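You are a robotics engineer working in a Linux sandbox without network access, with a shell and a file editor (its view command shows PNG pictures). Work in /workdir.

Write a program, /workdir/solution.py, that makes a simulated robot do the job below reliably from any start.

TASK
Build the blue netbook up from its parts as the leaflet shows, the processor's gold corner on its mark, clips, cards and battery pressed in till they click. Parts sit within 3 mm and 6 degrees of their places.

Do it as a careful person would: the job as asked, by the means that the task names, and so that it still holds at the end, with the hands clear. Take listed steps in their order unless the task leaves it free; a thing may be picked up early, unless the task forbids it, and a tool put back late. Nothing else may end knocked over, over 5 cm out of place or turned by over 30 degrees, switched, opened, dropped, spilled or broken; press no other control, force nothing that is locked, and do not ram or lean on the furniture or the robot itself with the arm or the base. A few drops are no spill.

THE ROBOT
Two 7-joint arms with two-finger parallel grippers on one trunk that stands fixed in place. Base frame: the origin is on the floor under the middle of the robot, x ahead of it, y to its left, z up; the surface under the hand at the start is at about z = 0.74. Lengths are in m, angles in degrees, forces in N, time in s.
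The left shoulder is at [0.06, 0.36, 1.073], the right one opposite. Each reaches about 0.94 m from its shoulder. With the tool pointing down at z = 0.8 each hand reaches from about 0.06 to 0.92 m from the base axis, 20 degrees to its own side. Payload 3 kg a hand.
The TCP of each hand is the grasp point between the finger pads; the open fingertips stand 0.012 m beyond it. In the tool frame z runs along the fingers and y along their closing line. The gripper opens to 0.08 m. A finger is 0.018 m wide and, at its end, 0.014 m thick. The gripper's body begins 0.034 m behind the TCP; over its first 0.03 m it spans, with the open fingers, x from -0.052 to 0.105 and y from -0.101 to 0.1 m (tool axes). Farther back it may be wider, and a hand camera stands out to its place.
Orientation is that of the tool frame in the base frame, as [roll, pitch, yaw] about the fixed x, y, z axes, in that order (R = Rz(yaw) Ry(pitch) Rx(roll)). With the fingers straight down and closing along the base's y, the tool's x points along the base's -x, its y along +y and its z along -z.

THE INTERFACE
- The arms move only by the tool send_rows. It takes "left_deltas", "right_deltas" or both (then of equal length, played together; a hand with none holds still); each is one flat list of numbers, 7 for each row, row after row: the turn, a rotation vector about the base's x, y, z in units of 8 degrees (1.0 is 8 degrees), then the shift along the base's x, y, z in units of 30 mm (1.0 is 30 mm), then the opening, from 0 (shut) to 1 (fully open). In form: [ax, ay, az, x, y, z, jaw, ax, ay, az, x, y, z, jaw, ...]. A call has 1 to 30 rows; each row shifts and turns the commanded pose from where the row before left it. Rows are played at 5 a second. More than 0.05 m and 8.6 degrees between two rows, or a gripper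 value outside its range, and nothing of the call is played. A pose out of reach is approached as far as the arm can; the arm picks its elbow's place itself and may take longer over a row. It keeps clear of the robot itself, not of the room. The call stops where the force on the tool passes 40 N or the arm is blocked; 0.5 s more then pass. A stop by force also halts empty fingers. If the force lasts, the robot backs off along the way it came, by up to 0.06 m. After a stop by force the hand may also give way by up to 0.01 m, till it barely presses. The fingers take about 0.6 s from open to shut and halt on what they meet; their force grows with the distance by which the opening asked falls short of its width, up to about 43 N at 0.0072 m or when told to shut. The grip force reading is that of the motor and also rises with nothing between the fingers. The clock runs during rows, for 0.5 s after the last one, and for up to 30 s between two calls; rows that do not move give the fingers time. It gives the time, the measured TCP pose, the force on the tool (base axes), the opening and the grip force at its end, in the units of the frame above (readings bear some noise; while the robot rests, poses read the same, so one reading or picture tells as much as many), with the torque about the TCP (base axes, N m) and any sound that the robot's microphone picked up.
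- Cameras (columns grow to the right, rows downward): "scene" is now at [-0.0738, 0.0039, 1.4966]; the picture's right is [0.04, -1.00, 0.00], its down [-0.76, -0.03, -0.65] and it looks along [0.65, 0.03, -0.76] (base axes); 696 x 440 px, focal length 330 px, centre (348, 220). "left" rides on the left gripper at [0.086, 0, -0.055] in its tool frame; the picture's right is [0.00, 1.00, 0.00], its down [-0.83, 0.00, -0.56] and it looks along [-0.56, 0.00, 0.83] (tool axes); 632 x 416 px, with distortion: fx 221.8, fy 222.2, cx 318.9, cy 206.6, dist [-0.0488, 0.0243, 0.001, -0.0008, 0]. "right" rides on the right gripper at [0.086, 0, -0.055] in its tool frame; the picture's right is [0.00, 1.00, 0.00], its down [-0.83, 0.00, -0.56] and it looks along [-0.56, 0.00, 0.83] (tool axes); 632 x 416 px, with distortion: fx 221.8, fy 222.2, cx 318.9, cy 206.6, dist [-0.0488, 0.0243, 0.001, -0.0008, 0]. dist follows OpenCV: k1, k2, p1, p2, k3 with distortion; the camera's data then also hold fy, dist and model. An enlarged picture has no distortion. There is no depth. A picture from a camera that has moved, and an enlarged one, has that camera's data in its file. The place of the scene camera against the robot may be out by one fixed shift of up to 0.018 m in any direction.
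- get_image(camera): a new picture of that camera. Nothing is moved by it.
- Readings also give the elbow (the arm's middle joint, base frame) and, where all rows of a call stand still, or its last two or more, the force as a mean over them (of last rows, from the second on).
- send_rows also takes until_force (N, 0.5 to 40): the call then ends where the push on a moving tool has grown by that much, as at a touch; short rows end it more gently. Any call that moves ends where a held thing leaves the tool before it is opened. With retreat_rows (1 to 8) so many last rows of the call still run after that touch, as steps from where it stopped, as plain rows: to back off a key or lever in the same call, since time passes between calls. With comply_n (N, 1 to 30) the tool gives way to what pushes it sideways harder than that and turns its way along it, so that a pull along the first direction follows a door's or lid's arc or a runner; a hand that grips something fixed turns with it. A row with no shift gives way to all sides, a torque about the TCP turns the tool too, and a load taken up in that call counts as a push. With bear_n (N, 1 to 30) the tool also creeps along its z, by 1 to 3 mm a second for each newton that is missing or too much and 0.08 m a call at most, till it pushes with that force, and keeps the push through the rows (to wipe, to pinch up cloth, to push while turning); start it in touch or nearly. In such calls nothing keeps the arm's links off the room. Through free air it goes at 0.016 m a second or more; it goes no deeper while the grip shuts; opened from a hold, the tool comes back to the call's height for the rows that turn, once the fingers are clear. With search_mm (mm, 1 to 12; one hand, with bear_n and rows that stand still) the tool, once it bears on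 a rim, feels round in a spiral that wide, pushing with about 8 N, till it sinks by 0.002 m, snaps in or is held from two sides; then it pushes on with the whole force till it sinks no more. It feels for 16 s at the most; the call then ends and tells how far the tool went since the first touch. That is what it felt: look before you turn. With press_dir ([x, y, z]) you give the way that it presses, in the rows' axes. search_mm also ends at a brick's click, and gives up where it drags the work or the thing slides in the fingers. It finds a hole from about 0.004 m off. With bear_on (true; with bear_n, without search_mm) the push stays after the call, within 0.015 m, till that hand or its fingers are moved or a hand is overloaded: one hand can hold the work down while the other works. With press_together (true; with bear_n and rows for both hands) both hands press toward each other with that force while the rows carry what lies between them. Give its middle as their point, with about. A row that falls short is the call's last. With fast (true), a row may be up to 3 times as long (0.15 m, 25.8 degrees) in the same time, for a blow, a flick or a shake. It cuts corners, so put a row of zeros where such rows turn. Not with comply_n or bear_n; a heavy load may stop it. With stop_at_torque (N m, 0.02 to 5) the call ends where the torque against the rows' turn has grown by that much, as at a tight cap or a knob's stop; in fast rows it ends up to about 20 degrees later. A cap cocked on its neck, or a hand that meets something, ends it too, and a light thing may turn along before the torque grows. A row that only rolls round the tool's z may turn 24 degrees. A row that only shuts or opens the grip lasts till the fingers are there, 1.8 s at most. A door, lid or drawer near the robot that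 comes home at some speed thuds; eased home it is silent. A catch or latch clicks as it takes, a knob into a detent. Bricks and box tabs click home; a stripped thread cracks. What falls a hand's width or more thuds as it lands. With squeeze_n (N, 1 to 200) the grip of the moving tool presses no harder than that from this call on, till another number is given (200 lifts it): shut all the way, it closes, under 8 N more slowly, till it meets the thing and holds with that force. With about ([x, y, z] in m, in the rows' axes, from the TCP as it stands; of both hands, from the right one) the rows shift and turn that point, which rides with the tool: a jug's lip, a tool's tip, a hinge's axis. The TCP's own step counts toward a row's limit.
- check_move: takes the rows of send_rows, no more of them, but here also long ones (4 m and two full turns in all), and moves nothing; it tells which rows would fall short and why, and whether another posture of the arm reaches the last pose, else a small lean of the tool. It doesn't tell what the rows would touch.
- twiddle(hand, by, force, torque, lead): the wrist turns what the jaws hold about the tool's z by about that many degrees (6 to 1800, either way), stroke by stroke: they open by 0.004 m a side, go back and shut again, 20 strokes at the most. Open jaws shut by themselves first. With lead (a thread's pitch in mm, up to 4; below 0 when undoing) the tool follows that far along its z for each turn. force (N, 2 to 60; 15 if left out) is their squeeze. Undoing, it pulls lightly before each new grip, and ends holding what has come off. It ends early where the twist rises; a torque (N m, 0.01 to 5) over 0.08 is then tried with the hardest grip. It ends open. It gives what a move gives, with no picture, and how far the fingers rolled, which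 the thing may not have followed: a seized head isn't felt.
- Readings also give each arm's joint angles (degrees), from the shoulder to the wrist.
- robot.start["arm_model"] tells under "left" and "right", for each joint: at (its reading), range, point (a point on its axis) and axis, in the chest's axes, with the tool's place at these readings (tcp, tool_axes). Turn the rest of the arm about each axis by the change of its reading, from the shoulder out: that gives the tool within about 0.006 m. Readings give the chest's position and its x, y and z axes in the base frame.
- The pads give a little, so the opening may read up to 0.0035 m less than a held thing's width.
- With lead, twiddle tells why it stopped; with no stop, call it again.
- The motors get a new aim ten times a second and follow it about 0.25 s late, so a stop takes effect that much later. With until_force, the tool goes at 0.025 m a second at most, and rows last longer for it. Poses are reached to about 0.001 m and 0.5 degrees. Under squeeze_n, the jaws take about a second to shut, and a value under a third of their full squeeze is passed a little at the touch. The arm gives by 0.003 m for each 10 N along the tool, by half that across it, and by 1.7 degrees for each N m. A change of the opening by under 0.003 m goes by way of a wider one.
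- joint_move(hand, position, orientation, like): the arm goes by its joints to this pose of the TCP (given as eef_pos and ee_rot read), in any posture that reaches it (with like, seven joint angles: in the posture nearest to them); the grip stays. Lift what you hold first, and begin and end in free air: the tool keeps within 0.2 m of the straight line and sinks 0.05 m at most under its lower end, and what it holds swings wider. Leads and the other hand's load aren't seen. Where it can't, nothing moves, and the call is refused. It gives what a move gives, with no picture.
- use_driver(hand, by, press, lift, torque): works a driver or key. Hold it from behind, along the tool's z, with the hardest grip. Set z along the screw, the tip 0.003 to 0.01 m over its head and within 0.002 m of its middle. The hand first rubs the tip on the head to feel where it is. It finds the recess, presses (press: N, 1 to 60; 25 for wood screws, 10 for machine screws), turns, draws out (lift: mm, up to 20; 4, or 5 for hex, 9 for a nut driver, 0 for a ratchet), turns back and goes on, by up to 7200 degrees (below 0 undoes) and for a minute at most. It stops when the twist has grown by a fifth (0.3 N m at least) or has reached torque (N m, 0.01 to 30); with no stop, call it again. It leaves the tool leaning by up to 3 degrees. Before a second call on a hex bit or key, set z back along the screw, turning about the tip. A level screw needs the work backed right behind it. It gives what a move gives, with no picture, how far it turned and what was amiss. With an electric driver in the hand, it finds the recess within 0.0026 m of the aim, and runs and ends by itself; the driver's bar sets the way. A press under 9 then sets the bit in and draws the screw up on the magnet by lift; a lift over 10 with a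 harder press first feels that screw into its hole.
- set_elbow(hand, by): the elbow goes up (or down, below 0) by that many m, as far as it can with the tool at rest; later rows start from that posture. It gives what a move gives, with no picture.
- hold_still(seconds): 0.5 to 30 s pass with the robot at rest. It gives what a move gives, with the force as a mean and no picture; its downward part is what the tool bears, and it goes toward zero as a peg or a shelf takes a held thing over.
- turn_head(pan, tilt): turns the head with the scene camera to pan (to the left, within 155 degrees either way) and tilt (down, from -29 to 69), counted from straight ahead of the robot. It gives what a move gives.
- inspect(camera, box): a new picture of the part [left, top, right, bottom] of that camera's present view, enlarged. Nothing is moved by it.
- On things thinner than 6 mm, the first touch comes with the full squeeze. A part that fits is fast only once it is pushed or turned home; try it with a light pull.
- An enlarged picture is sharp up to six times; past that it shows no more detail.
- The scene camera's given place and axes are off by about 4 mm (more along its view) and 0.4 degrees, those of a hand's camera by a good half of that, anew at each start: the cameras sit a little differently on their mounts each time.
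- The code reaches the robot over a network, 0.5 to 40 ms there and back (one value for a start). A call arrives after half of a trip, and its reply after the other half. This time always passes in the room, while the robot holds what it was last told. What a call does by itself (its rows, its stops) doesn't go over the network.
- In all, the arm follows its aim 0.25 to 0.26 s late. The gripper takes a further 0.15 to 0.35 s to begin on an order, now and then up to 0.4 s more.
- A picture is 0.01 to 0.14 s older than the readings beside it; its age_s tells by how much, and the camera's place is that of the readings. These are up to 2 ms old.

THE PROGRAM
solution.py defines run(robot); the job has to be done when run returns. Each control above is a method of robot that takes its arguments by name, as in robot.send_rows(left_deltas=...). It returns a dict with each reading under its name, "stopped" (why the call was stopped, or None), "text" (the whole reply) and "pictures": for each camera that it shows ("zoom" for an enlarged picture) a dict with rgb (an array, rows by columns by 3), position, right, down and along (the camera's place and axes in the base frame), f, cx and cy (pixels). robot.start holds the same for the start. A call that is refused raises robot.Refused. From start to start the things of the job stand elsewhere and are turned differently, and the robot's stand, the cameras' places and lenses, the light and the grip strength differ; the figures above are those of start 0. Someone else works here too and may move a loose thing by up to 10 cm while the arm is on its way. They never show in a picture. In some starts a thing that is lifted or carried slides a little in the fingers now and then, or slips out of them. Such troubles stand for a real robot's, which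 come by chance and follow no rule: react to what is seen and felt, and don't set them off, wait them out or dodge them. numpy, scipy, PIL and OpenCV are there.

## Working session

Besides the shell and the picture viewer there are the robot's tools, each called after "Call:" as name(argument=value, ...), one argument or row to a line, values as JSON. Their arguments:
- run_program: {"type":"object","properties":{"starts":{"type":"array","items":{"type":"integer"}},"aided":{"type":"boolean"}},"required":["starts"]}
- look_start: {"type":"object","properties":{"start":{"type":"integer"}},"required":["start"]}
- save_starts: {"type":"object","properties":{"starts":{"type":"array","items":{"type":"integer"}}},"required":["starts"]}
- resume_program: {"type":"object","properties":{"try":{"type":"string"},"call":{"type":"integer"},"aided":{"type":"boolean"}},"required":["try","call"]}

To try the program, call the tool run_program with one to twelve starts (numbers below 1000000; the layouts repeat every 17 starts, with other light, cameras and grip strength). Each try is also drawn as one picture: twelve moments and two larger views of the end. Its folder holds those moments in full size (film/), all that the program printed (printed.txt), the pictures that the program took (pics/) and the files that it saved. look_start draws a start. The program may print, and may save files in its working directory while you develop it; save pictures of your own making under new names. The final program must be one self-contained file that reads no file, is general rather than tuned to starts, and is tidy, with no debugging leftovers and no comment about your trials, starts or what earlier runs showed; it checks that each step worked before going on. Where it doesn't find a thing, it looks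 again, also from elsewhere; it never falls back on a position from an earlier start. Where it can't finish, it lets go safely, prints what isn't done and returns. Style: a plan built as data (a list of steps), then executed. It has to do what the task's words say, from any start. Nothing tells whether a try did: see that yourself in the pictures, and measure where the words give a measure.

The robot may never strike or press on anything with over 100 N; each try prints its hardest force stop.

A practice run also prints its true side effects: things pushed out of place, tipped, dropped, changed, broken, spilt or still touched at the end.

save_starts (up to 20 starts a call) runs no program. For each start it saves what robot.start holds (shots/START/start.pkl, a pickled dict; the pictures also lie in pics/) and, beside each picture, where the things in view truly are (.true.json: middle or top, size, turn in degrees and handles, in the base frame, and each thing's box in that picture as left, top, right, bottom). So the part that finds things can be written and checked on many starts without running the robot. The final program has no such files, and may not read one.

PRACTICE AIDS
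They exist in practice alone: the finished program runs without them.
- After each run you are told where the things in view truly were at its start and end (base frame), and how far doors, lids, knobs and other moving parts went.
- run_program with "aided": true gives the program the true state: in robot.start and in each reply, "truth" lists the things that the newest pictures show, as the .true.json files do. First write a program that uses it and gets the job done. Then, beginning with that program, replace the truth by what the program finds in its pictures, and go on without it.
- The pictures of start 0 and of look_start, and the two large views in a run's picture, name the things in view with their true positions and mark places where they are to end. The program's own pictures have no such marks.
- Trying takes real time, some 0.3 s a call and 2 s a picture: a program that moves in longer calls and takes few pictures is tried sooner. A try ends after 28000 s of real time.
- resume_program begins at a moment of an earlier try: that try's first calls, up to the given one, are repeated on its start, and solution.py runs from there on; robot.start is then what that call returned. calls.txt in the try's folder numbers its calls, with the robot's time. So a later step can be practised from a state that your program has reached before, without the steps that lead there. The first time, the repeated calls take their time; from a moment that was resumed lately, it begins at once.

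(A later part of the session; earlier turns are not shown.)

Call:
run_program(
  starts=[0],
  aided=true,
)

```text
start 0: the program ran to its end; ended at 6 s after 8 calls; force stops 0; side effects: none; picture: runs/002_start0/film.png
truly, at the start (base frame, m): blue netbook chassis middle [0.514, 0.105, 0.753], turned -151.0 degrees; green main board middle [0.73, 0.097, 0.758], turned -92.0 degrees; netbook processor middle [0.609, -0.142, 0.753], turned -113.0 degrees; blower fan middle [0.671, 0.388, 0.745], turned 138.0 degrees; blower fan middle [0.636, 0.297, 0.745], turned -97.0 degrees; copper heat sink middle [0.507, 0.366, 0.746], turned 6.0 degrees; purple usb board middle [0.563, -0.248, 0.755], turned -113.0 degrees; yellow clock cell middle [0.586, -0.195, 0.753], turned -113.0 degrees; grey netbook speaker middle [0.72, -0.181, 0.745], turned 168.0 degrees; grey netbook speaker middle [0.822, -0.213, 0.745], turned 136.0 degrees; red retaining clip middle [0.739, -0.138, 0.743], turned 15.0 degrees; red retaining clip middle [0.716, -0.049, 0.743], turned 76.0 degrees; blue memory module middle [0.5, -0.106, 0.753], turned -113.0 degrees; blue memory module middle [0.463, -0.193, 0.753], turned -113.0 degrees; black storage card middle [0.554, -0.126, 0.753], turned -113.0 degrees; red wireless card middle [0.518, -0.209, 0.753], turned -113.0 degrees
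truly, at the end (base frame, m): blue netbook chassis middle [0.514, 0.105, 0.753], turned -151.0 degrees; green main board middle [0.73, 0.097, 0.758], turned -92.0 degrees; netbook processor middle [0.609, -0.142, 0.753], turned -113.0 degrees; blower fan middle [0.671, 0.388, 0.745], turned 138.0 degrees; blower fan middle [0.636, 0.297, 0.745], turned -97.0 degrees; copper heat sink middle [0.507, 0.366, 0.746], turned 6.0 degrees; purple usb board middle [0.563, -0.248, 0.755], turned -113.0 degrees; yellow clock cell middle [0.586, -0.195, 0.753], turned -113.0 degrees; grey netbook speaker middle [0.72, -0.181, 0.745], turned 168.0 degrees; grey netbook speaker middle [0.822, -0.213, 0.745], turned 136.0 degrees; red retaining clip middle [0.739, -0.138, 0.743], turned 15.0 degrees; red retaining clip middle [0.716, -0.049, 0.743], turned 76.0 degrees; blue memory module middle [0.5, -0.106, 0.753], turned -113.0 degrees; blue memory module middle [0.463, -0.193, 0.753], turned -113.0 degrees; black storage card middle [0.554, -0.126, 0.753], turned -113.0 degrees; red wireless card middle [0.518, -0.209, 0.753], turned -113.0 degrees
 -4.8, 57.6, -9.0]
left_elbow: [-0.0005, 0.3715, 1.3935]
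right_eef_pos: [0.4501, -0.4486, 1.0523]
right_ee_rot: [179.9, 0.1, -180.0]
right_contact_force: [0.4, -0.4, 0.7]
right_moment: [0.0, 0.0, 0.02]
right_width: 0.0803
right_grip_force: 0.0
right_joint angles: [-4.1, -24.9, -8.3, 146.9, -4.0, 57.8, -9.6]
right_elbow: [-0.0022, -0.3668, 1.3938]
right joints allow a turn about the tool's z of: [180.0, -240.0]
chest position: [-0.0002, -0.0001, 1.0729]
chest axes: [[1.0, -0.0001, 0.0001], [0.0001, 1.0, 0.0001], [-0.0001, -0.0001, 1.0]]
head pan, tilt: [2.5, 49.2]
1.6565184593200684 taken
1.2508761882781982 3.83 times; it has an f, cx and cy of its own {'position': array([-0.0739,  0.0038,  1.4966]), 'right': array([ 0.0435, -0.9991,  0.    ]), 'down': array([-0.7561, -0.0329, -0.6536]), 'along': array([ 0.653 ,  0.0285, -0.7568]), 'f': 1261.8, 'cx': 445.6, 'cy': 612.2, 'age_s': 0.035, 'rgb': (440, 696, 3)}
1.8964881896972656 dict_keys(['stopped', 'text', 'time_s', 'left_eef_pos', 'left_ee_rot', 'left_contact_force', 'left_moment', 'left_width', 'left_grip_force', 'left_joint angles', 'left_elbow', 'right_eef_pos', 'right_ee_rot', 'right_contact_force', 'right_moment', 'right_width', 'right_grip_force', 'right_joint angles', 'right_elbow', "left joints allow a turn about the tool's z of", 'chest position', 'chest axes', 'head pan, tilt', 'truth', 'pictures']) dict_keys([])
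time_s: 6.2
left_eef_pos: [0.6185, 0.1603, 0.9989]
left_ee_rot: [179.6, -35.1, -179.8]
left_contact_force: [0.3, 0.2, -0.2]
left_moment: [-0.02, 0.03, 0.01]
left_width: 0.08
left_grip_force: 0.1
left_joint angles: [12.1, 34.6, 5.6, 77.9, 6.8, 101.2, 17.2]
left_elbow: [0.2998, 0.3007, 1.2918]
right_eef_pos: [0.45, -0.4485, 1.0523]
right_ee_rot: [180.0, 0.0, -179.9]
right_contact_force: [0.8, -0.1, 0.7]
right_moment: [-0.01, 0.01, 0.01]
right_width: 0.0803
right_grip_force: 0.0
right_joint angles: [-4.2, -24.9, -8.3, 146.9, -4.1, 57.8, -9.5]
right_elbow: [-0.0022, -0.3668, 1.3938]
left joints allow a turn about the tool's z of: [260.0, -110.0]
chest position: [-0.0001, 0.0001, 1.0729]
chest axes: [[1.0, 0.0, 0.0], [0.0, 1.0, -0.0001], [0.0, 0.0001, 1.0]]
head pan, tilt: [2.5, 49.2]
1.93 times; it has an f, cx and cy of its own {'position': array([0.579 , 0.1596, 1.0927]), 'right': array([-3.0e-04,  1.0e+00,  4.5e-03]), 'down': array([ 9.999e-01,  3.000e-04, -1.450e-02]), 'along': array([-0.0145,  0.0045, -0.9999]), 'f': 427.4, 'cx': 313.0, 'cy': 211.0, 'age_s': 0.026, 'rgb': (415, 632, 3)}
```

```bash
cd /workdir; ls -R runs; cat runs/002_start0/calls.txt; head -40 runs/002_start0/printed.txt
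```

```text
runs:
002_start0

runs/002_start0:
calls.txt
film
film.png
pics
printed.txt
solution.py

runs/002_start0/film:
00_0s.png
01_0s.png
02_0s.png
03_4s.png
04_4s.png
05_4s.png
06_4s.png
07_4s.png
08_4s.png
09_6s.png
10_6s.png
11_6s.png

runs/002_start0/pics:
000_left.json
000_left.png
000_right.json
000_right.png
000_scene.json
000_scene.png
003_scene.json
003_scene.png
004_zoom.json
004_zoom.png
005_zoom.json
005_zoom.png
007_left.json
007_left.png
008_zoom.json
008_zoom.png
1 2.0 s send_rows
2 3.8 s send_rows
3 3.8 s get_image
4 3.9 s inspect
5 3.9 s inspect
6 6.2 s send_rows
7 6.2 s get_image
8 6.2 s inspect
1.7725825309753418 dict_keys(['stopped', 'text', 'time_s', 'left_eef_pos', 'left_ee_rot', 'left_contact_force', 'left_moment', 'left_width', 'left_grip_force', 'left_joint angles', 'left_elbow', 'right_eef_pos', 'right_ee_rot', 'right_contact_force', 'right_moment', 'right_width', 'right_grip_force', 'right_joint angles', 'right_elbow', "left joints allow a turn about the tool's z of", 'chest position', 'chest axes', 'head pan, tilt', 'truth', 'pictures']) dict_keys([])
time_s: 2.0
left_eef_pos: [0.45, 0.4505, 1.0508]
left_ee_rot: [-179.8, 0.1, -180.0]
left_contact_force: [0.2, 0.7, -0.2]
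left_moment: [0.03, 0.02, 0.0]
left_width: 0.08
left_grip_force: 0.0
left_joint angles: [-2.8, -24.9, -10.0, 147.0, -4.7, 57.6, -9.3]
left_elbow: [0.001, 0.3746, 1.3949]
right_eef_pos: [0.5402, -0.2577, 1.0263]
right_ee_rot: [180.0, 0.0, -180.0]
right_contact_force: [0.4, 0.4, -0.8]
right_moment: [-0.01, -0.02, -0.01]
right_width: 0.0803
right_grip_force: 0.1
right_joint angles: [6.3, -6.7, 5.6, 133.3, 0.8, 53.3, 11.4]
right_elbow: [0.1022, -0.3488, 1.3964]
left joints allow a turn about the tool's z of: [240.0, -180.0]
chest position: [0.0, -0.0001, 1.0729]
chest axes: [[1.0, 0.0001, -0.0001], [-0.0001, 1.0, 0.0001], [0.0001, -0.0001, 1.0]]
head pan, tilt: [2.5, 49.2]
1.4361047744750977 dict_keys(['stopped', 'text', 'time_s', 'left_eef_pos', 'left_ee_rot', 'left_contact_force', 'left_moment', 'left_width', 'left_grip_force', 'left_joint angles', 'left_elbow', 'right_eef_pos', 'right_ee_rot', 'right_contact_force', 'right_moment', 'right_width', 'right_grip_force', 'right_joint angles', 'right_elbow', "right joints allow a turn about the tool's z of", 'chest position', 'chest axes', 'head pan, tilt', 'truth', 'pictures']) dict_keys([])
time_s: 3.8
left_eef_pos: [0.4505, 0.4497, 1.0509]
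left_ee_rot: [-180.0, 0.0, -180.0]
left_contact_force: [0.3, -0.2, 0.4]
left_moment: [0.02, 0.02, -0.01]
left_width: 0.08
left_grip_force: 0.0
left_joint angles: [-2.8, -24.7, -9.8, 146.9, -4.8, 57.6, -9.0]
left_elbow: [-0.0005, 0.3715, 1.3935]
right_eef_pos: [0.4501, -0.4486, 1.0523]
right_ee_rot: [179.9, 0.1, -180.0]
right_contact_force: [0.4, -0.4, 0.7]
right_moment: [0.0, 0.0, 0.02]
right_width: 0.0803
right_grip_force: 0.0
right_joint angles: [-4.1, -24.9, -8.3, 146.9, -4.0, 57.8, -9.6]
right_elbow: [-0.0022, -0.3668, 1.3938]
```

View /workdir/runs/002_start0/film.png

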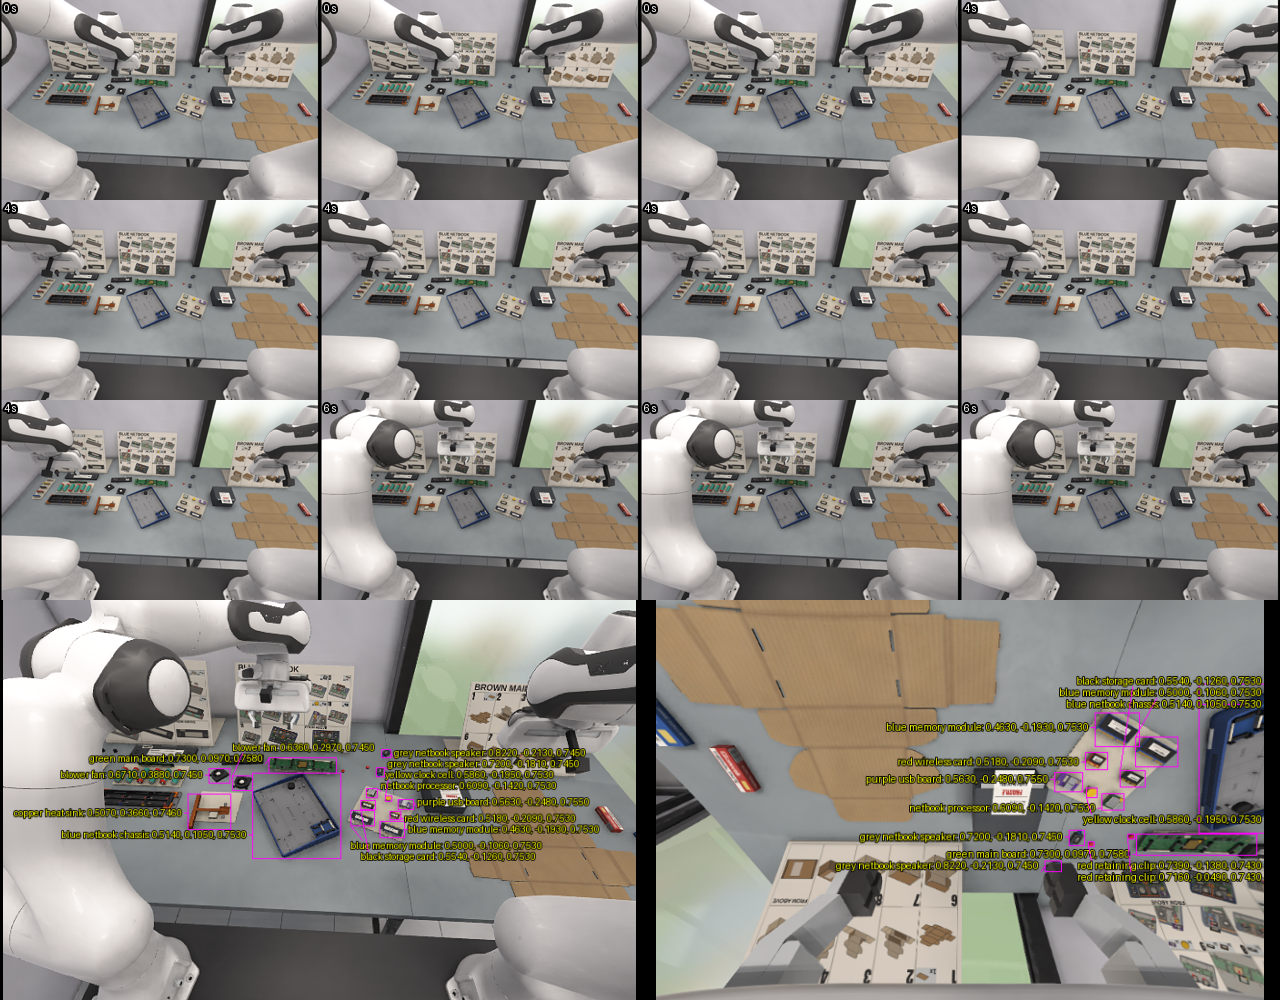

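View /workdir/runs/002_start0/pics/004_zoom.png

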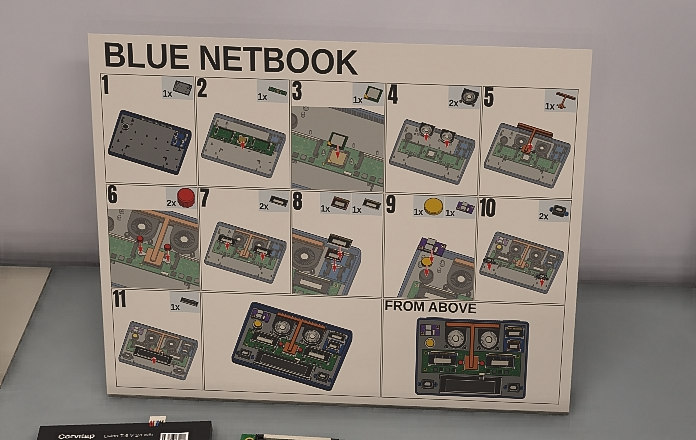

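View /workdir/runs/002_start0/pics/005_zoom.png

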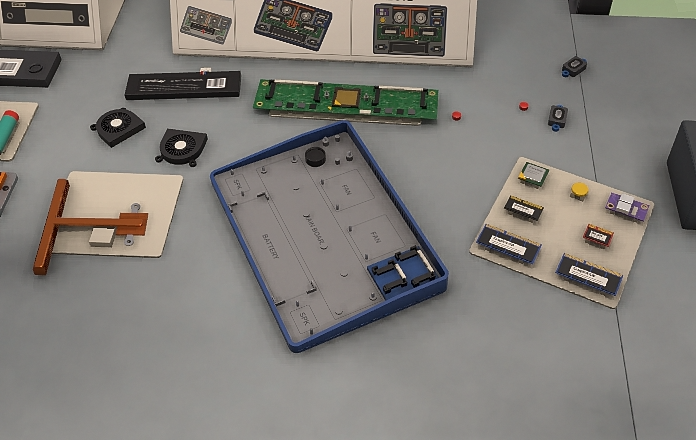

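View /workdir/runs/002_start0/pics/008_zoom.png

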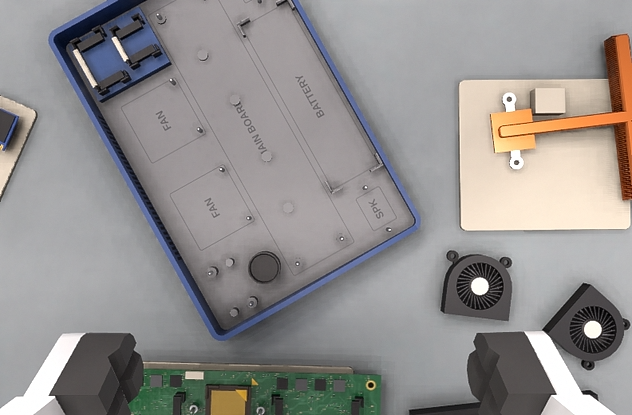

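```bash
cd /workdir; cat > w/geo.py <<'EOF'
import numpy as np, json, cv2
def load(path):
    c=json.load(open(path+'.json'))
    c={k:(np.array(v,float) if isinstance(v,list) else v) for k,v in c.items()}
    c['rgb']=cv2.imread(path+'.png')[:,:,::-1].copy()
    return c
def ray(c,u,v):
    return c['right']*(u-c['cx'])/c['f']+c['down']*(v-c['cy'])/c.get('fy',c['f'])+c['along']
def onz(c,u,v,z):
    d=ray(c,u,v); return c['position']+d*(z-c['position'][2])/d[2]
EOF
python3 -c "
import sys; sys.path.insert(0,'w')
from geo import *
c=load('runs/002_start0/pics/004_zoom')
a=onz(c,107,398,.74);b=onz(c,569,413,.74);print(a,b,np.linalg.norm(a-b))
# top corners: same width
d1=ray(c,89,34);d2=ray(c,592,50)
for t in np.arange(.9,1.3,.02):
    p=c['position']+t*d1;q=c['position']+t*d2
    print(t,p,q,np.linalg.norm(p-q))
"
```

```text
[0.82776983 0.35781166 0.74      ] [ 0.82508343 -0.07030104  0.74      ] 0.4281211228003864
0.9 [0.81455957 0.29714033 1.08503173] [ 0.82153739 -0.06168542  1.07757267] 0.3589710929650076
0.92 [0.83430312 0.303659   1.07588576] [ 0.841436   -0.06314065  1.06826095] 0.3669482283642301
0.9400000000000001 [0.85404666 0.31017768 1.0667398 ] [ 0.86133461 -0.06459588  1.05894923] 0.37492536376345237
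0.9600000000000001 [0.87379021 0.31669635 1.05759384] [ 0.88123322 -0.06605112  1.04963751] 0.3829024991626748
0.9800000000000001 [0.89353376 0.32321502 1.04844788] [ 0.90113182 -0.06750635  1.04032579] 0.3908796345618972
1.0 [0.9132773  0.3297337  1.03930192] [ 0.92103043 -0.06896158  1.03101408] 0.3988567699611195
1.02 [0.93302085 0.33625237 1.03015596] [ 0.94092904 -0.07041681  1.02170236] 0.406833905360342
1.04 [0.95276439 0.34277105 1.02100999] [ 0.96082765 -0.07187204  1.01239064] 0.4148110407595643
1.06 [0.97250794 0.34928972 1.01186403] [ 0.98072626 -0.07332727  1.00307892] 0.4227881761587868
1.08 [0.99225149 0.35580839 1.00271807] [ 1.00062487 -0.0747825   0.9937672 ] 0.4307653115580092
1.1 [1.01199503 0.36232707 0.99357211] [ 1.02052348 -0.07623774  0.98445548] 0.4387424469572316
1.12 [1.03173858 0.36884574 0.98442615] [ 1.04042208 -0.07769297  0.97514376] 0.4467195823564539
1.1400000000000001 [1.05148212 0.37536442 0.97528019] [ 1.06032069 -0.0791482   0.96583205] 0.4546967177556763
1.1600000000000001 [1.07122567 0.38188309 0.96613422] [ 1.0802193  -0.08060343  0.95652033] 0.46267385315489873
1.1800000000000002 [1.09096922 0.38840176 0.95698826] [ 1.10011791 -0.08205866  0.94720861] 0.4706509885541212
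1.2000000000000002 [1.11071276 0.39492044 0.9478423 ] [ 1.12001652 -0.08351389  0.93789689] 0.4786281239533436
1.2200000000000002 [1.13045631 0.40143911 0.93869634] [ 1.13991513 -0.08496913  0.92858517] 0.486605259352566
1.2400000000000002 [1.15019985 0.40795779 0.92955038] [ 1.15981374 -0.08642436  0.91927345] 0.49458239475178833
1.2600000000000002 [1.1699434  0.41447646 0.92040442] [ 1.17971235 -0.08787959  0.90996173] 0.5025595301510106
1.2800000000000002 [1.18968695 0.42099513 0.91125845] [ 1.19961095 -0.08933482  0.90065002] 0.5105366655502331
```

```bash
cd /workdir; cat > w/xlib.py <<'EOF'
import numpy as np, time, pickle, json
from scipy.spatial.transform import Rotation as Rot
CAM_T=np.array([0.086,0,-0.055])
def pose(r,h):
    return np.array(r[h+'_eef_pos']), Rot.from_euler('xyz',r[h+'_ee_rot'],degrees=True)
def ori(yaw=0,pitch=0):
    return Rot.from_euler('z',yaw,degrees=True)*Rot.from_euler('xyz',[180,pitch,180],degrees=True)
class X:
    def __init__(s,robot):
        s.robot=robot; s.r=robot.start; s.n=0; s.log=[]
    def call(s,name,**k):
        r=getattr(s.robot,name)(**k); s.n+=1
        if 'left_eef_pos' in r: s.r=r
        s.log.append((s.n,name,k,{a:b for a,b in r.items() if a!='pictures'},{c:{a:b for a,b in p.items() if a!='rgb'} for c,p in r['pictures'].items()},{a:b for a,b in s.r.items() if a!='pictures'}))
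        pickle.dump(s.log,open('log.pkl','wb'))
        return r
    def move(s,h,p,R1,jaw=1.0,settle=1,step=0.04,**k):
        p0,R0=pose(s.r,h)
        rv=(R1*R0.inv()).as_rotvec(degrees=True); d=np.array(p)-p0
        n=int(max(1,np.ceil(np.linalg.norm(d)/step),np.ceil(np.linalg.norm(rv)/8)))
        row=list(rv/n/8)+list(d/n/0.03)+[jaw]
        r=s.call('send_rows',**{h+'_deltas':row*n+([0]*6+[jaw])*settle},**k)
        p2,R2=pose(r,h)
        print(s.n,h,'move err mm',np.round((p2-p)*1000,1),'deg',np.round((R2*R1.inv()).as_rotvec(degrees=True),2),'F',r[h+'_contact_force'],'w',r[h+'_width'],r['stopped'])
        return r
    def cam_to(s,h,c,R,jaw=1.0):
        return s.move(h,np.array(c)-R.apply(CAM_T),R,jaw)
    def zoom(s,h,pt,half):
        p,R=pose(s.r,h)
        q=R.inv().apply(np.array(pt)-p)-CAM_T
        x=q[1]; y=q@[-0.827,0,-0.563]; z=q@[-0.563,0,0.827]
        u=318.9+221.8*x/z; v=206.6+222.2*y/z
        hv=max(35,222*half/z); hu=hv*632/416
        u=np.clip(u,hu,632-hu); v=np.clip(v,hv,416-hv)
        r=s.call('inspect',camera=h,box=[int(u-hu),int(v-hv),int(u+hu),int(v+hv)])
        print(s.n,'zoom',h,pt,r['text'])
        return r
EOF
cat w/xlib.py > solution.py; cat >> solution.py <<'EOF'
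def run(robot):
    x=X(robot)
    x.move('right',[0.45,-0.45,1.05],ori())
    R=ori(0,40)
    x.cam_to('left',[0.66,0.143,1.05],R)
    x.call('get_image',camera='left')
    A=np.array([0.8278,0.3578,0.74]);B=np.array([0.8251,-0.0703,0.74]);U=np.array([0.163,0,0.26])
    def P(u,v):
        return A+(B-A)*(u-107)/462+U*(405-v)/365
    for u,v in [(150,130),(245,130),(338,135),(432,138),(526,140),(152,238),(246,240),(338,243),(432,246),(524,250),(158,340),(292,345),(472,352)]:
        x.zoom('left',P(u,v),0.045)
    x.move('left',[0.55,0.15,1.0],ori(0,0))
EOF
```

```text
(no output)
```

Call:
run_program(
  starts=[0],
  aided=true,
)

```text
start 0: the program ran to its end; ended at 6 s after 17 calls; force stops 0; side effects: none; picture: runs/003_start0/film.png
truly, at the start (base frame, m): blue netbook chassis middle [0.514, 0.105, 0.753], turned -151.0 degrees; green main board middle [0.73, 0.097, 0.758], turned -92.0 degrees; netbook processor middle [0.609, -0.142, 0.753], turned -113.0 degrees; blower fan middle [0.671, 0.388, 0.745], turned 138.0 degrees; blower fan middle [0.636, 0.297, 0.745], turned -97.0 degrees; copper heat sink middle [0.507, 0.366, 0.746], turned 6.0 degrees; purple usb board middle [0.563, -0.248, 0.755], turned -113.0 degrees; yellow clock cell middle [0.586, -0.195, 0.753], turned -113.0 degrees; grey netbook speaker middle [0.72, -0.181, 0.745], turned 168.0 degrees; grey netbook speaker middle [0.822, -0.213, 0.745], turned 136.0 degrees; red retaining clip middle [0.739, -0.138, 0.743], turned 15.0 degrees; red retaining clip middle [0.716, -0.049, 0.743], turned 76.0 degrees; blue memory module middle [0.5, -0.106, 0.753], turned -113.0 degrees; blue memory module middle [0.463, -0.193, 0.753], turned -113.0 degrees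; black storage card middle [0.554, -0.126, 0.753], turned -113.0 degrees; red wireless card middle [0.518, -0.209, 0.753], turned -113.0 degrees
truly, at the end (base frame, m): blue netbook chassis middle [0.514, 0.105, 0.753], turned -151.0 degrees; green main board middle [0.73, 0.097, 0.758], turned -92.0 degrees; netbook processor middle [0.609, -0.142, 0.753], turned -113.0 degrees; blower fan middle [0.671, 0.388, 0.745], turned 138.0 degrees; blower fan middle [0.636, 0.297, 0.745], turned -97.0 degrees; copper heat sink middle [0.507, 0.366, 0.746], turned 6.0 degrees; purple usb board middle [0.563, -0.248, 0.755], turned -113.0 degrees; yellow clock cell middle [0.586, -0.195, 0.753], turned -113.0 degrees; grey netbook speaker middle [0.72, -0.181, 0.745], turned 168.0 degrees; grey netbook speaker middle [0.822, -0.213, 0.745], turned 136.0 degrees; red retaining clip middle [0.739, -0.138, 0.743], turned 15.0 degrees; red retaining clip middle [0.716, -0.049, 0.743], turned 76.0 degrees; blue memory module middle [0.5, -0.106, 0.753], turned -113.0 degrees; blue memory module middle [0.463, -0.193, 0.753], turned -113.0 degrees; black storage card middle [0.554, -0.126, 0.753], turned -113.0 degrees; red wireless card middle [0.518, -0.209, 0.753], turned -113.0 degrees
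1 right move err mm [-0.2  0.7 -0.5] deg [ 0.1 -0.   0. ] F [0.1, -0.1, 0.1] w 0.0803 None
2 left move err mm [0.8 0.4 1.3] deg [0. 0. 0.] F [-0.4, 0.1, 0.1] w 0.08 None
4 zoom left [0.95035692 0.31795519 0.93589041] 5.74 times; it has an f, cx and cy of its own
5 zoom left [0.94980173 0.22992597 0.93589041] 5.80 times; it has an f, cx and cy of its own
6 zoom left [0.94702534 0.14375    0.93232877] 5.87 times; it has an f, cx and cy of its own
7 zoom left [0.94513627 0.0566474  0.93019178] 5.82 times; it has an f, cx and cy of its own
8 zoom left [ 0.94369376 -0.03045519  0.92876712] 5.76 times; it has an f, cx and cy of its own
9 zoom left [0.9021151  0.31610195 0.8589589 ] 5.68 times; it has an f, cx and cy of its own
10 zoom left [0.90067259 0.22899935 0.85753425] 5.69 times; it has an f, cx and cy of its own
11 zoom left [0.89879521 0.14375    0.85539726] 5.67 times; it has an f, cx and cy of its own
12 zoom left [0.89690613 0.0566474  0.85326027] 5.62 times; it has an f, cx and cy of its own
13 zoom left [ 0.89458217 -0.02860195  0.85041096] 5.55 times; it has an f, cx and cy of its own
14 zoom left [0.85652935 0.31054221 0.78630137] 5.23 times; it has an f, cx and cy of its own
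15 zoom left [0.85351335 0.18637468 0.78273973] 5.14 times; it has an f, cx and cy of its own
16 zoom left [0.84933538 0.01958247 0.77775342] 5.10 times; it has an f, cx and cy of its own
17 left move err mm [-1.4 -0.5 -1. ] deg [-0.  -0.2 -0.2] F [0.1, 0.6, 0.2] w 0.08 None
```

```bash
cd /workdir; ls runs/003_start0 runs/003_start0/pics | head -20; cat > w/mont.py <<'EOF'
import sys,cv2,numpy as np,glob
# mont.py out run cols [r] idx...
out,run,cols=sys.argv[1],sys.argv[2],int(sys.argv[3])
a=sys.argv[4:]
rot=False;sc=1
if a[0]=='r': rot=True;a=a[1:]
if a[0].startswith('s'): sc=float(a[0][1:]);a=a[1:]
d=glob.glob(f'/workdir/runs/{run}*')[0]
ims=[]
for i in a:
    for f in sorted(glob.glob(f'{d}/pics/{int(i):03d}_*.png')):
        im=cv2.imread(f)
        if rot: im=im[::-1,::-1].copy()
        c=np.zeros((440,696,3),np.uint8) if 0 else None
        if sc!=1: im=cv2.resize(im,None,fx=sc,fy=sc,interpolation=cv2.INTER_CUBIC if sc>1 else cv2.INTER_AREA)
        cv2.putText(im,i,(5,20),0,0.6,(0,255,255),2)
        ims.append(im)
H=max(i.shape[0] for i in ims);W=max(i.shape[1] for i in ims)
rows=-(-len(ims)//cols)
g=np.zeros((rows*H,cols*W,3),np.uint8)
for k,im in enumerate(ims):
    g[k//cols*H:k//cols*H+im.shape[0],k%cols*W:k%cols*W+im.shape[1]]=im
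cv2.imwrite('/workdir/w/'+out+'.png',g)
EOF
python3 w/mont.py a 003 3 r 4 5 6 7 8 9; python3 w/mont.py b 003 3 r 10 11 12 13 14 15;  python3 w/mont.py c 003 1 r s2 16
```

```text
runs/003_start0:
calls.txt
film
film.png
log.pkl
pics
printed.txt
solution.py

runs/003_start0/pics:
000_left.json
000_left.png
000_right.json
000_right.png
000_scene.json
000_scene.png
003_left.json
003_left.png
004_zoom.json
004_zoom.png
```

View /workdir/w/a.png

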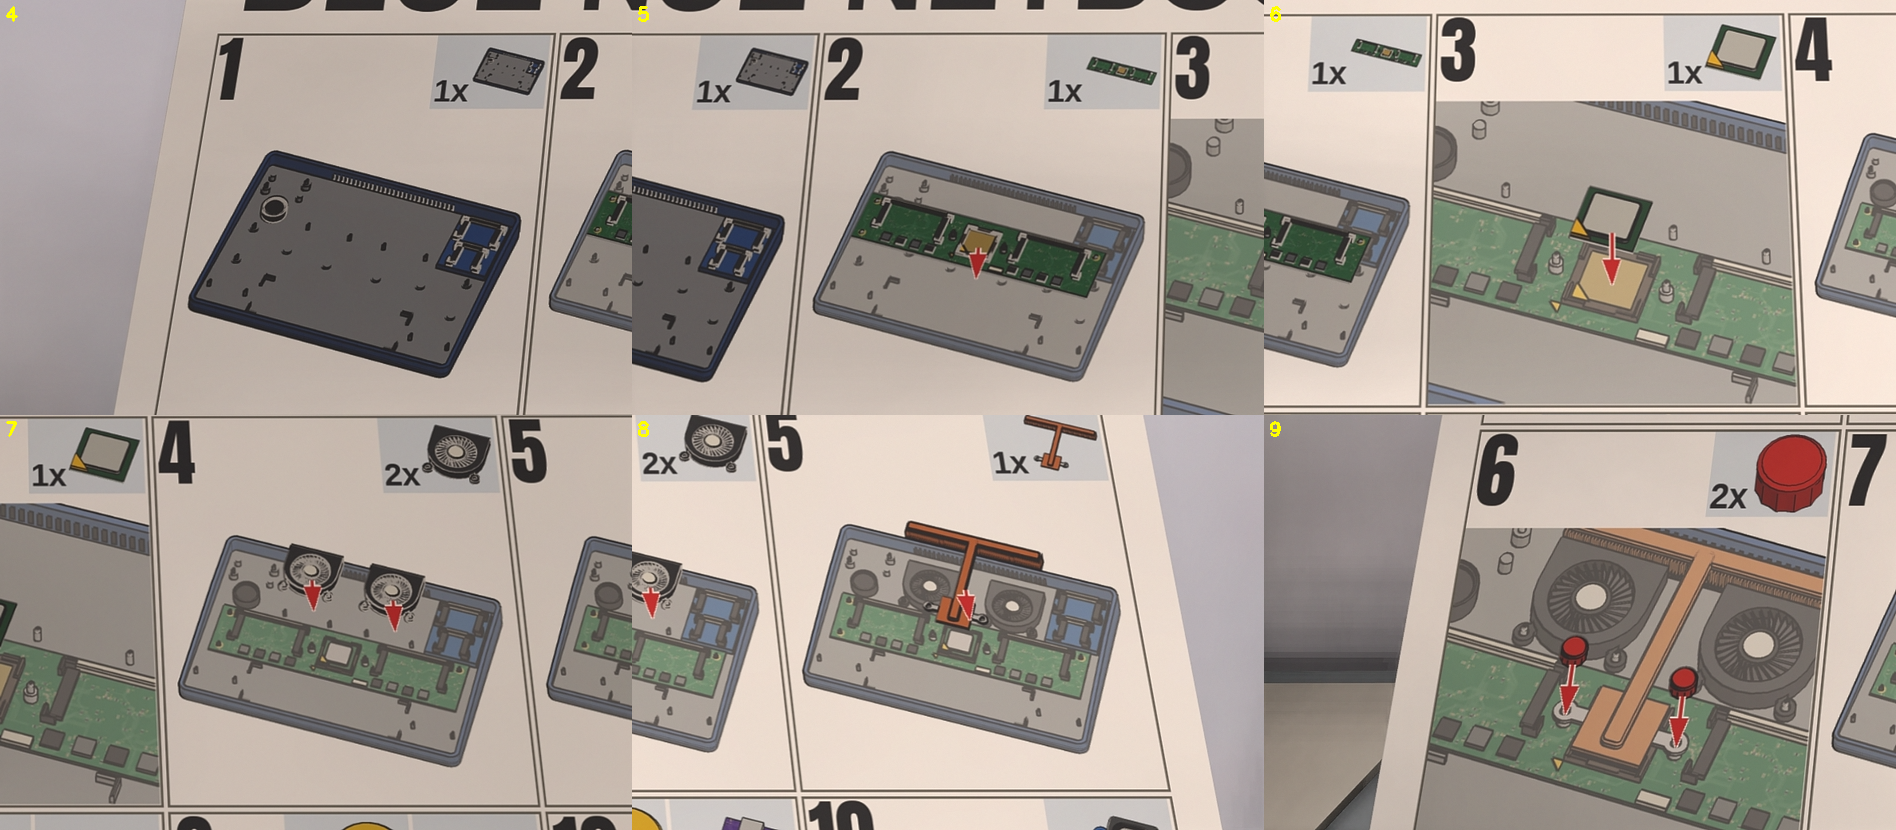

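View /workdir/w/b.png

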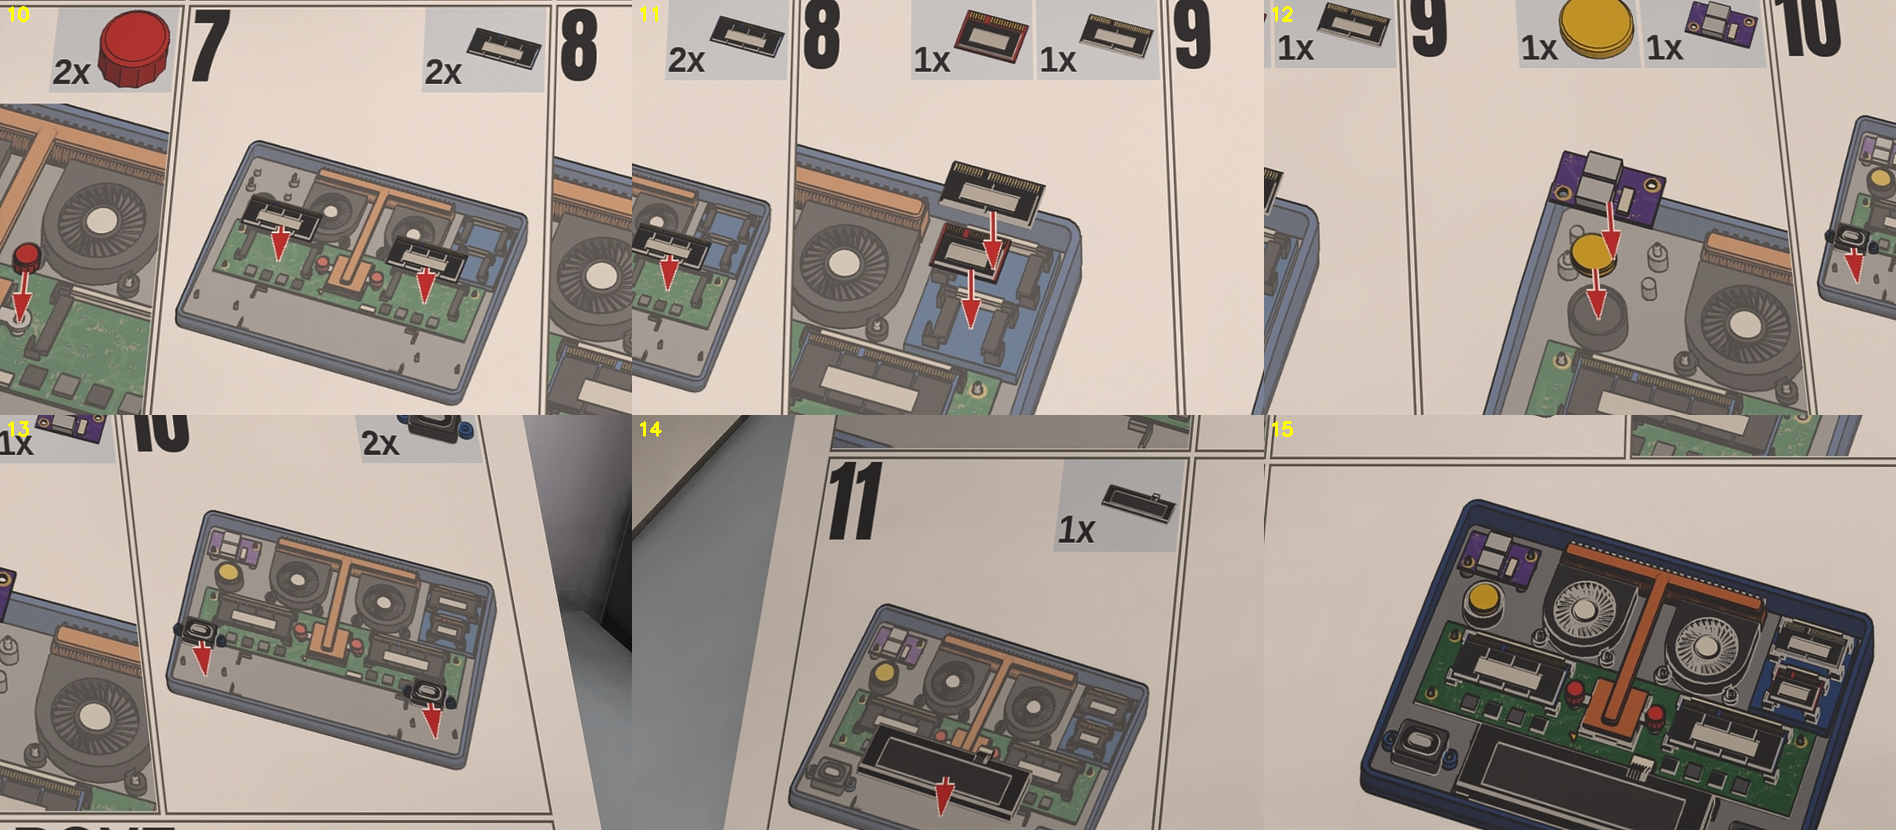

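View /workdir/w/c.png

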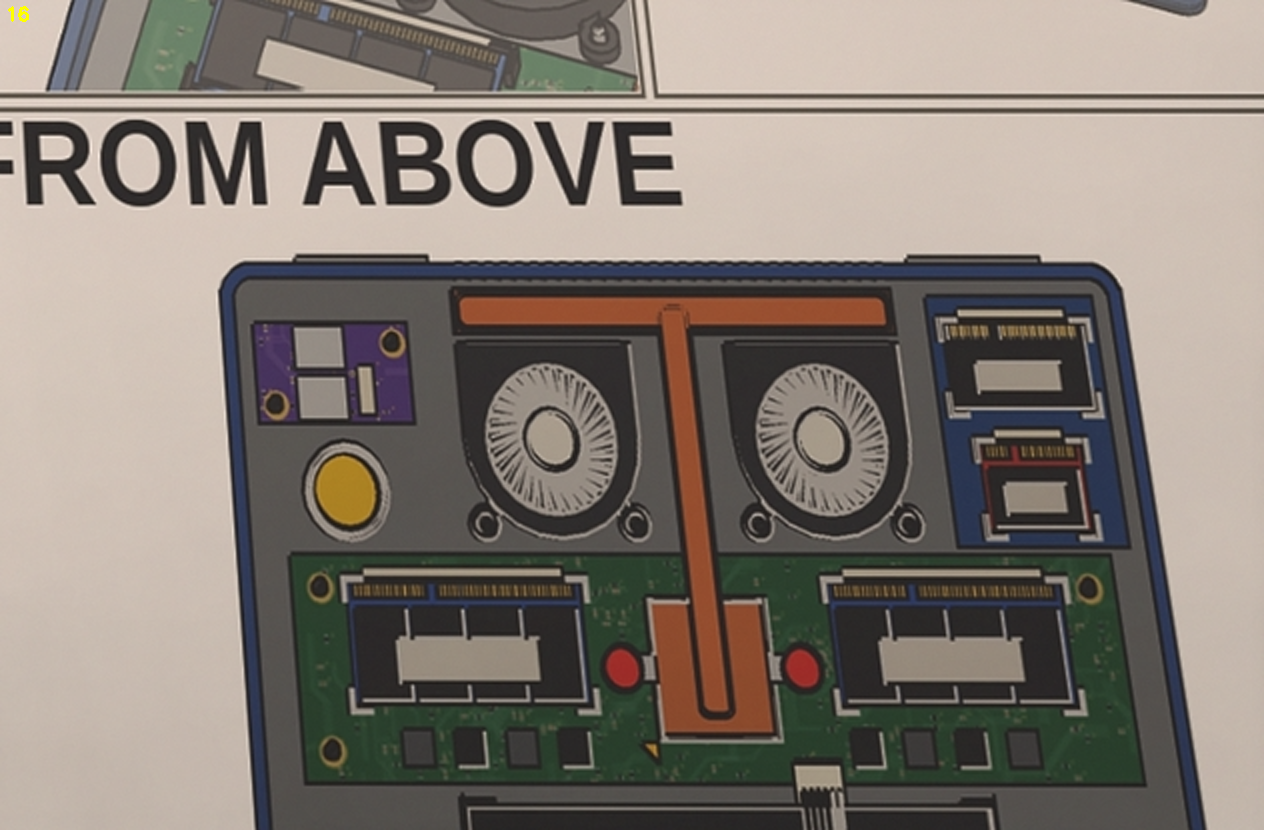

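```bash
cd /workdir; cat w/xlib.py > solution.py; cat >> solution.py <<'EOF'
def run(robot):
    x=X(robot)
    x.move('right',[0.45,-0.45,1.05],ori())
    def C(a,b,z=0.745):
        return np.array([0.514,0.105,z])+Rot.from_euler('z',-151,degrees=True).apply([a/1000,b/1000,0])
    def view(h,pt,yaw,inc,dist,zooms):
        # inc: angle of the view from the vertical
        R=ori(yaw,inc-34.25)
        along=R.apply([-0.563,0,0.827])
        x.cam_to(h,np.array(pt)-along*dist,R)
        x.move(h,np.array(pt)-along*dist-R.apply(CAM_T),R)
        for p,half in zooms: x.zoom(h,p,half)
    view('left',C(0,20),-61,0,0.25,[(C(0,0),0.1)]+[(C(a,b),0.045) for b in (50,-45) for a in (-90,0,90)])
    view('left',C(0,-20),-61+90,34.25,0.25,[(C(0,0),0.1)]+[(C(a,b),0.045) for b in (50,-45) for a in (-90,0,90)])
    view('left',C(0,20),-61,45,0.25,[(C(0,0),0.1)]+[(C(a,b),0.045) for b in (50,-45) for a in (-90,0,90)])
    B=np.array([0.73,0.097,0.755]); e=np.array([0,0.08,0])
    view('left',B,0,0,0.22,[(B,0.085),(B-e,0.033),(B,0.033),(B+e,0.033),([0.765,0.32,0.75],0.06)])
    view('left',B,0,50,0.22,[(B,0.085),(B-e,0.033),(B,0.033),(B+e,0.033),([0.765,0.32,0.75],0.06)])
    F1=[0.671,0.388,0.745];F2=[0.636,0.297,0.745];H=[0.507,0.366,0.746]
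    view('left',[0.70,0.33,0.745],0,0,0.22,[(F1,0.04),(F2,0.04),([0.765,0.32,0.75],0.06)])
    view('left',[0.68,0.33,0.745],0,50,0.2,[(F1,0.04),(F2,0.04),([0.765,0.32,0.75],0.06)])
    view('left',H,0,0,0.22,[(H,0.08),([0.50,0.32,0.75],0.035)])
    view('left',H,0,55,0.22,[(H,0.06),([0.50,0.32,0.75],0.035)])
    view('left',H,80,55,0.22,[(H,0.06),([0.50,0.32,0.75],0.035)])
    x.move('left',[0.45,0.45,1.0],ori(0,0))
    T=[[0.609,-0.142,0.753],[0.563,-0.248,0.755],[0.586,-0.195,0.753],[0.5,-0.106,0.753],[0.554,-0.126,0.753],[0.518,-0.209,0.753]]
    view('right',[0.545,-0.175,0.75],-23,0,0.19,[([0.54,-0.175,0.75],0.09)]+[(t,0.028) for t in T])
    view('right',[0.545,-0.175,0.75],-23,55,0.19,[([0.54,-0.175,0.75],0.07)]+[(t,0.025) for t in T])
    view('right',[0.545,-0.175,0.75],67,55,0.19,[([0.54,-0.175,0.75],0.07)]+[(t,0.025) for t in T])
    S=[[0.72,-0.181,0.745],[0.739,-0.138,0.743]]
    view('right',[0.725,-0.165,0.745],0,0,0.17,[(t,0.025) for t in S])
    view('right',[0.725,-0.165,0.745],60,55,0.17,[(t,0.025) for t in S])
    x.move('right',[0.45,-0.45,1.05],ori())
EOF
```

```text
(no output)
```

Call:
run_program(
  starts=[0],
  aided=true,
)

```text
start 0: the program ran to its end; ended at 62 s after 101 calls; force stops 0; side effects: none; picture: runs/004_start0/film.png
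truly, at the start (base frame, m): blue netbook chassis middle [0.514, 0.105, 0.753], turned -151.0 degrees; green main board middle [0.73, 0.097, 0.758], turned -92.0 degrees; netbook processor middle [0.609, -0.142, 0.753], turned -113.0 degrees; blower fan middle [0.671, 0.388, 0.745], turned 138.0 degrees; blower fan middle [0.636, 0.297, 0.745], turned -97.0 degrees; copper heat sink middle [0.507, 0.366, 0.746], turned 6.0 degrees; purple usb board middle [0.563, -0.248, 0.755], turned -113.0 degrees; yellow clock cell middle [0.586, -0.195, 0.753], turned -113.0 degrees; grey netbook speaker middle [0.72, -0.181, 0.745], turned 168.0 degrees; grey netbook speaker middle [0.822, -0.213, 0.745], turned 136.0 degrees; red retaining clip middle [0.739, -0.138, 0.743], turned 15.0 degrees; red retaining clip middle [0.716, -0.049, 0.743], turned 76.0 degrees; blue memory module middle [0.5, -0.106, 0.753], turned -113.0 degrees; blue memory module middle [0.463, -0.193, 0.753], turned -113.0 degrees; black storage card middle [0.554, -0.126, 0.753], turned -113.0 degrees; red wireless card middle [0.518, -0.209, 0.753], turned -113.0 degrees
truly, at the end (base frame, m): blue netbook chassis middle [0.514, 0.105, 0.753], turned -151.0 degrees; green main board middle [0.73, 0.097, 0.758], turned -92.0 degrees; netbook processor middle [0.609, -0.142, 0.753], turned -113.0 degrees; blower fan middle [0.671, 0.388, 0.745], turned 138.0 degrees; blower fan middle [0.636, 0.297, 0.745], turned -97.0 degrees; copper heat sink middle [0.507, 0.366, 0.746], turned 6.0 degrees; purple usb board middle [0.563, -0.248, 0.755], turned -113.0 degrees; yellow clock cell middle [0.586, -0.195, 0.753], turned -113.0 degrees; grey netbook speaker middle [0.72, -0.181, 0.745], turned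 168.0 degrees; grey netbook speaker middle [0.822, -0.213, 0.745], turned 136.0 degrees; red retaining clip middle [0.739, -0.138, 0.743], turned 15.0 degrees; red retaining clip middle [0.716, -0.049, 0.743], turned 76.0 degrees; blue memory module middle [0.5, -0.106, 0.753], turned -113.0 degrees; blue memory module middle [0.463, -0.193, 0.753], turned -113.0 degrees; black storage card middle [0.554, -0.126, 0.753], turned -113.0 degrees; red wireless card middle [0.518, -0.209, 0.753], turned -113.0 degrees
0.554, -0.126, 0.753] 5.82 times; it has an f, cx and cy of its own
74 zoom right [0.518, -0.209, 0.753] 5.88 times; it has an f, cx and cy of its own
75 right move err mm [ 0.7 -1.1  0.7] deg [ 0.19 -0.03 -0.43] F [0.8, -0.6, -0.6] w 0.0803 None
76 right move err mm [ 0.3 -0.2  0.2] deg [-0.4   0.01  0.06] F [-0.2, -0.8, 0.5] w 0.0803 None
77 zoom right [0.54, -0.175, 0.75] 2.44 times; it has an f, cx and cy of its own
78 zoom right [0.609, -0.142, 0.753] 5.86 times; it has an f, cx and cy of its own
79 zoom right [0.563, -0.248, 0.755] 5.83 times; it has an f, cx and cy of its own
80 zoom right [0.586, -0.195, 0.753] 5.87 times; it has an f, cx and cy of its own
81 zoom right [0.5, -0.106, 0.753] 4.80 times; it has an f, cx and cy of its own
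82 zoom right [0.554, -0.126, 0.753] 5.82 times; it has an f, cx and cy of its own
83 zoom right [0.518, -0.209, 0.753] 5.89 times; it has an f, cx and cy of its own
84 right move err mm [ 0.4  0.1 -0.1] deg [-0.07  0.23  0.17] F [-0.6, -0.7, 0.9] w 0.0803 None
85 right move err mm [-0.8 -0.2 -0.1] deg [-0.06  0.23  0.07] F [0.7, -0.2, -0.4] w 0.0803 None
86 zoom right [0.54, -0.175, 0.75] 2.47 times; it has an f, cx and cy of its own
87 zoom right [0.609, -0.142, 0.753] 5.88 times; it has an f, cx and cy of its own
88 zoom right [0.563, -0.248, 0.755] 5.07 times; it has an f, cx and cy of its own
89 zoom right [0.586, -0.195, 0.753] 5.88 times; it has an f, cx and cy of its own
90 zoom right [0.5, -0.106, 0.753] 5.85 times; it has an f, cx and cy of its own
91 zoom right [0.554, -0.126, 0.753] 5.90 times; it has an f, cx and cy of its own
92 zoom right [0.518, -0.209, 0.753] 5.72 times; it has an f, cx and cy of its own
93 right move err mm [-30.3  -7.    2.3] deg [ 3.72 -5.77  7.12] F [1.2, -0.1, -0.7] w 0.0803 None
94 right move err mm [-30.2  -7.    2.4] deg [ 3.74 -5.87  7.22] F [-0.5, 0.1, 0.2] w 0.0803 None
95 zoom right [0.72, -0.181, 0.745] 5.91 times; it has an f, cx and cy of its own
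96 zoom right [0.739, -0.138, 0.743] 5.86 times; it has an f, cx and cy of its own
97 right move err mm [ 0.8  0.6 -0.5] deg [-0.14 -0.14 -0.27] F [-0.4, -0.1, -0.6] w 0.0803 None
98 right move err mm [0.9 0.7 0.5] deg [-0.08  0.37  0.21] F [-0.1, 0.1, 0.7] w 0.0803 None
99 zoom right [0.72, -0.181, 0.745] 5.82 times; it has an f, cx and cy of its own
100 zoom right [0.739, -0.138, 0.743] 5.91 times; it has an f, cx and cy of its own
101 right move err mm [-1.1 -0.4 -0.7] deg [-0.  -0.1 -0.1] F [-0.3, -0.3, 0.8] w 0.0803 None
```

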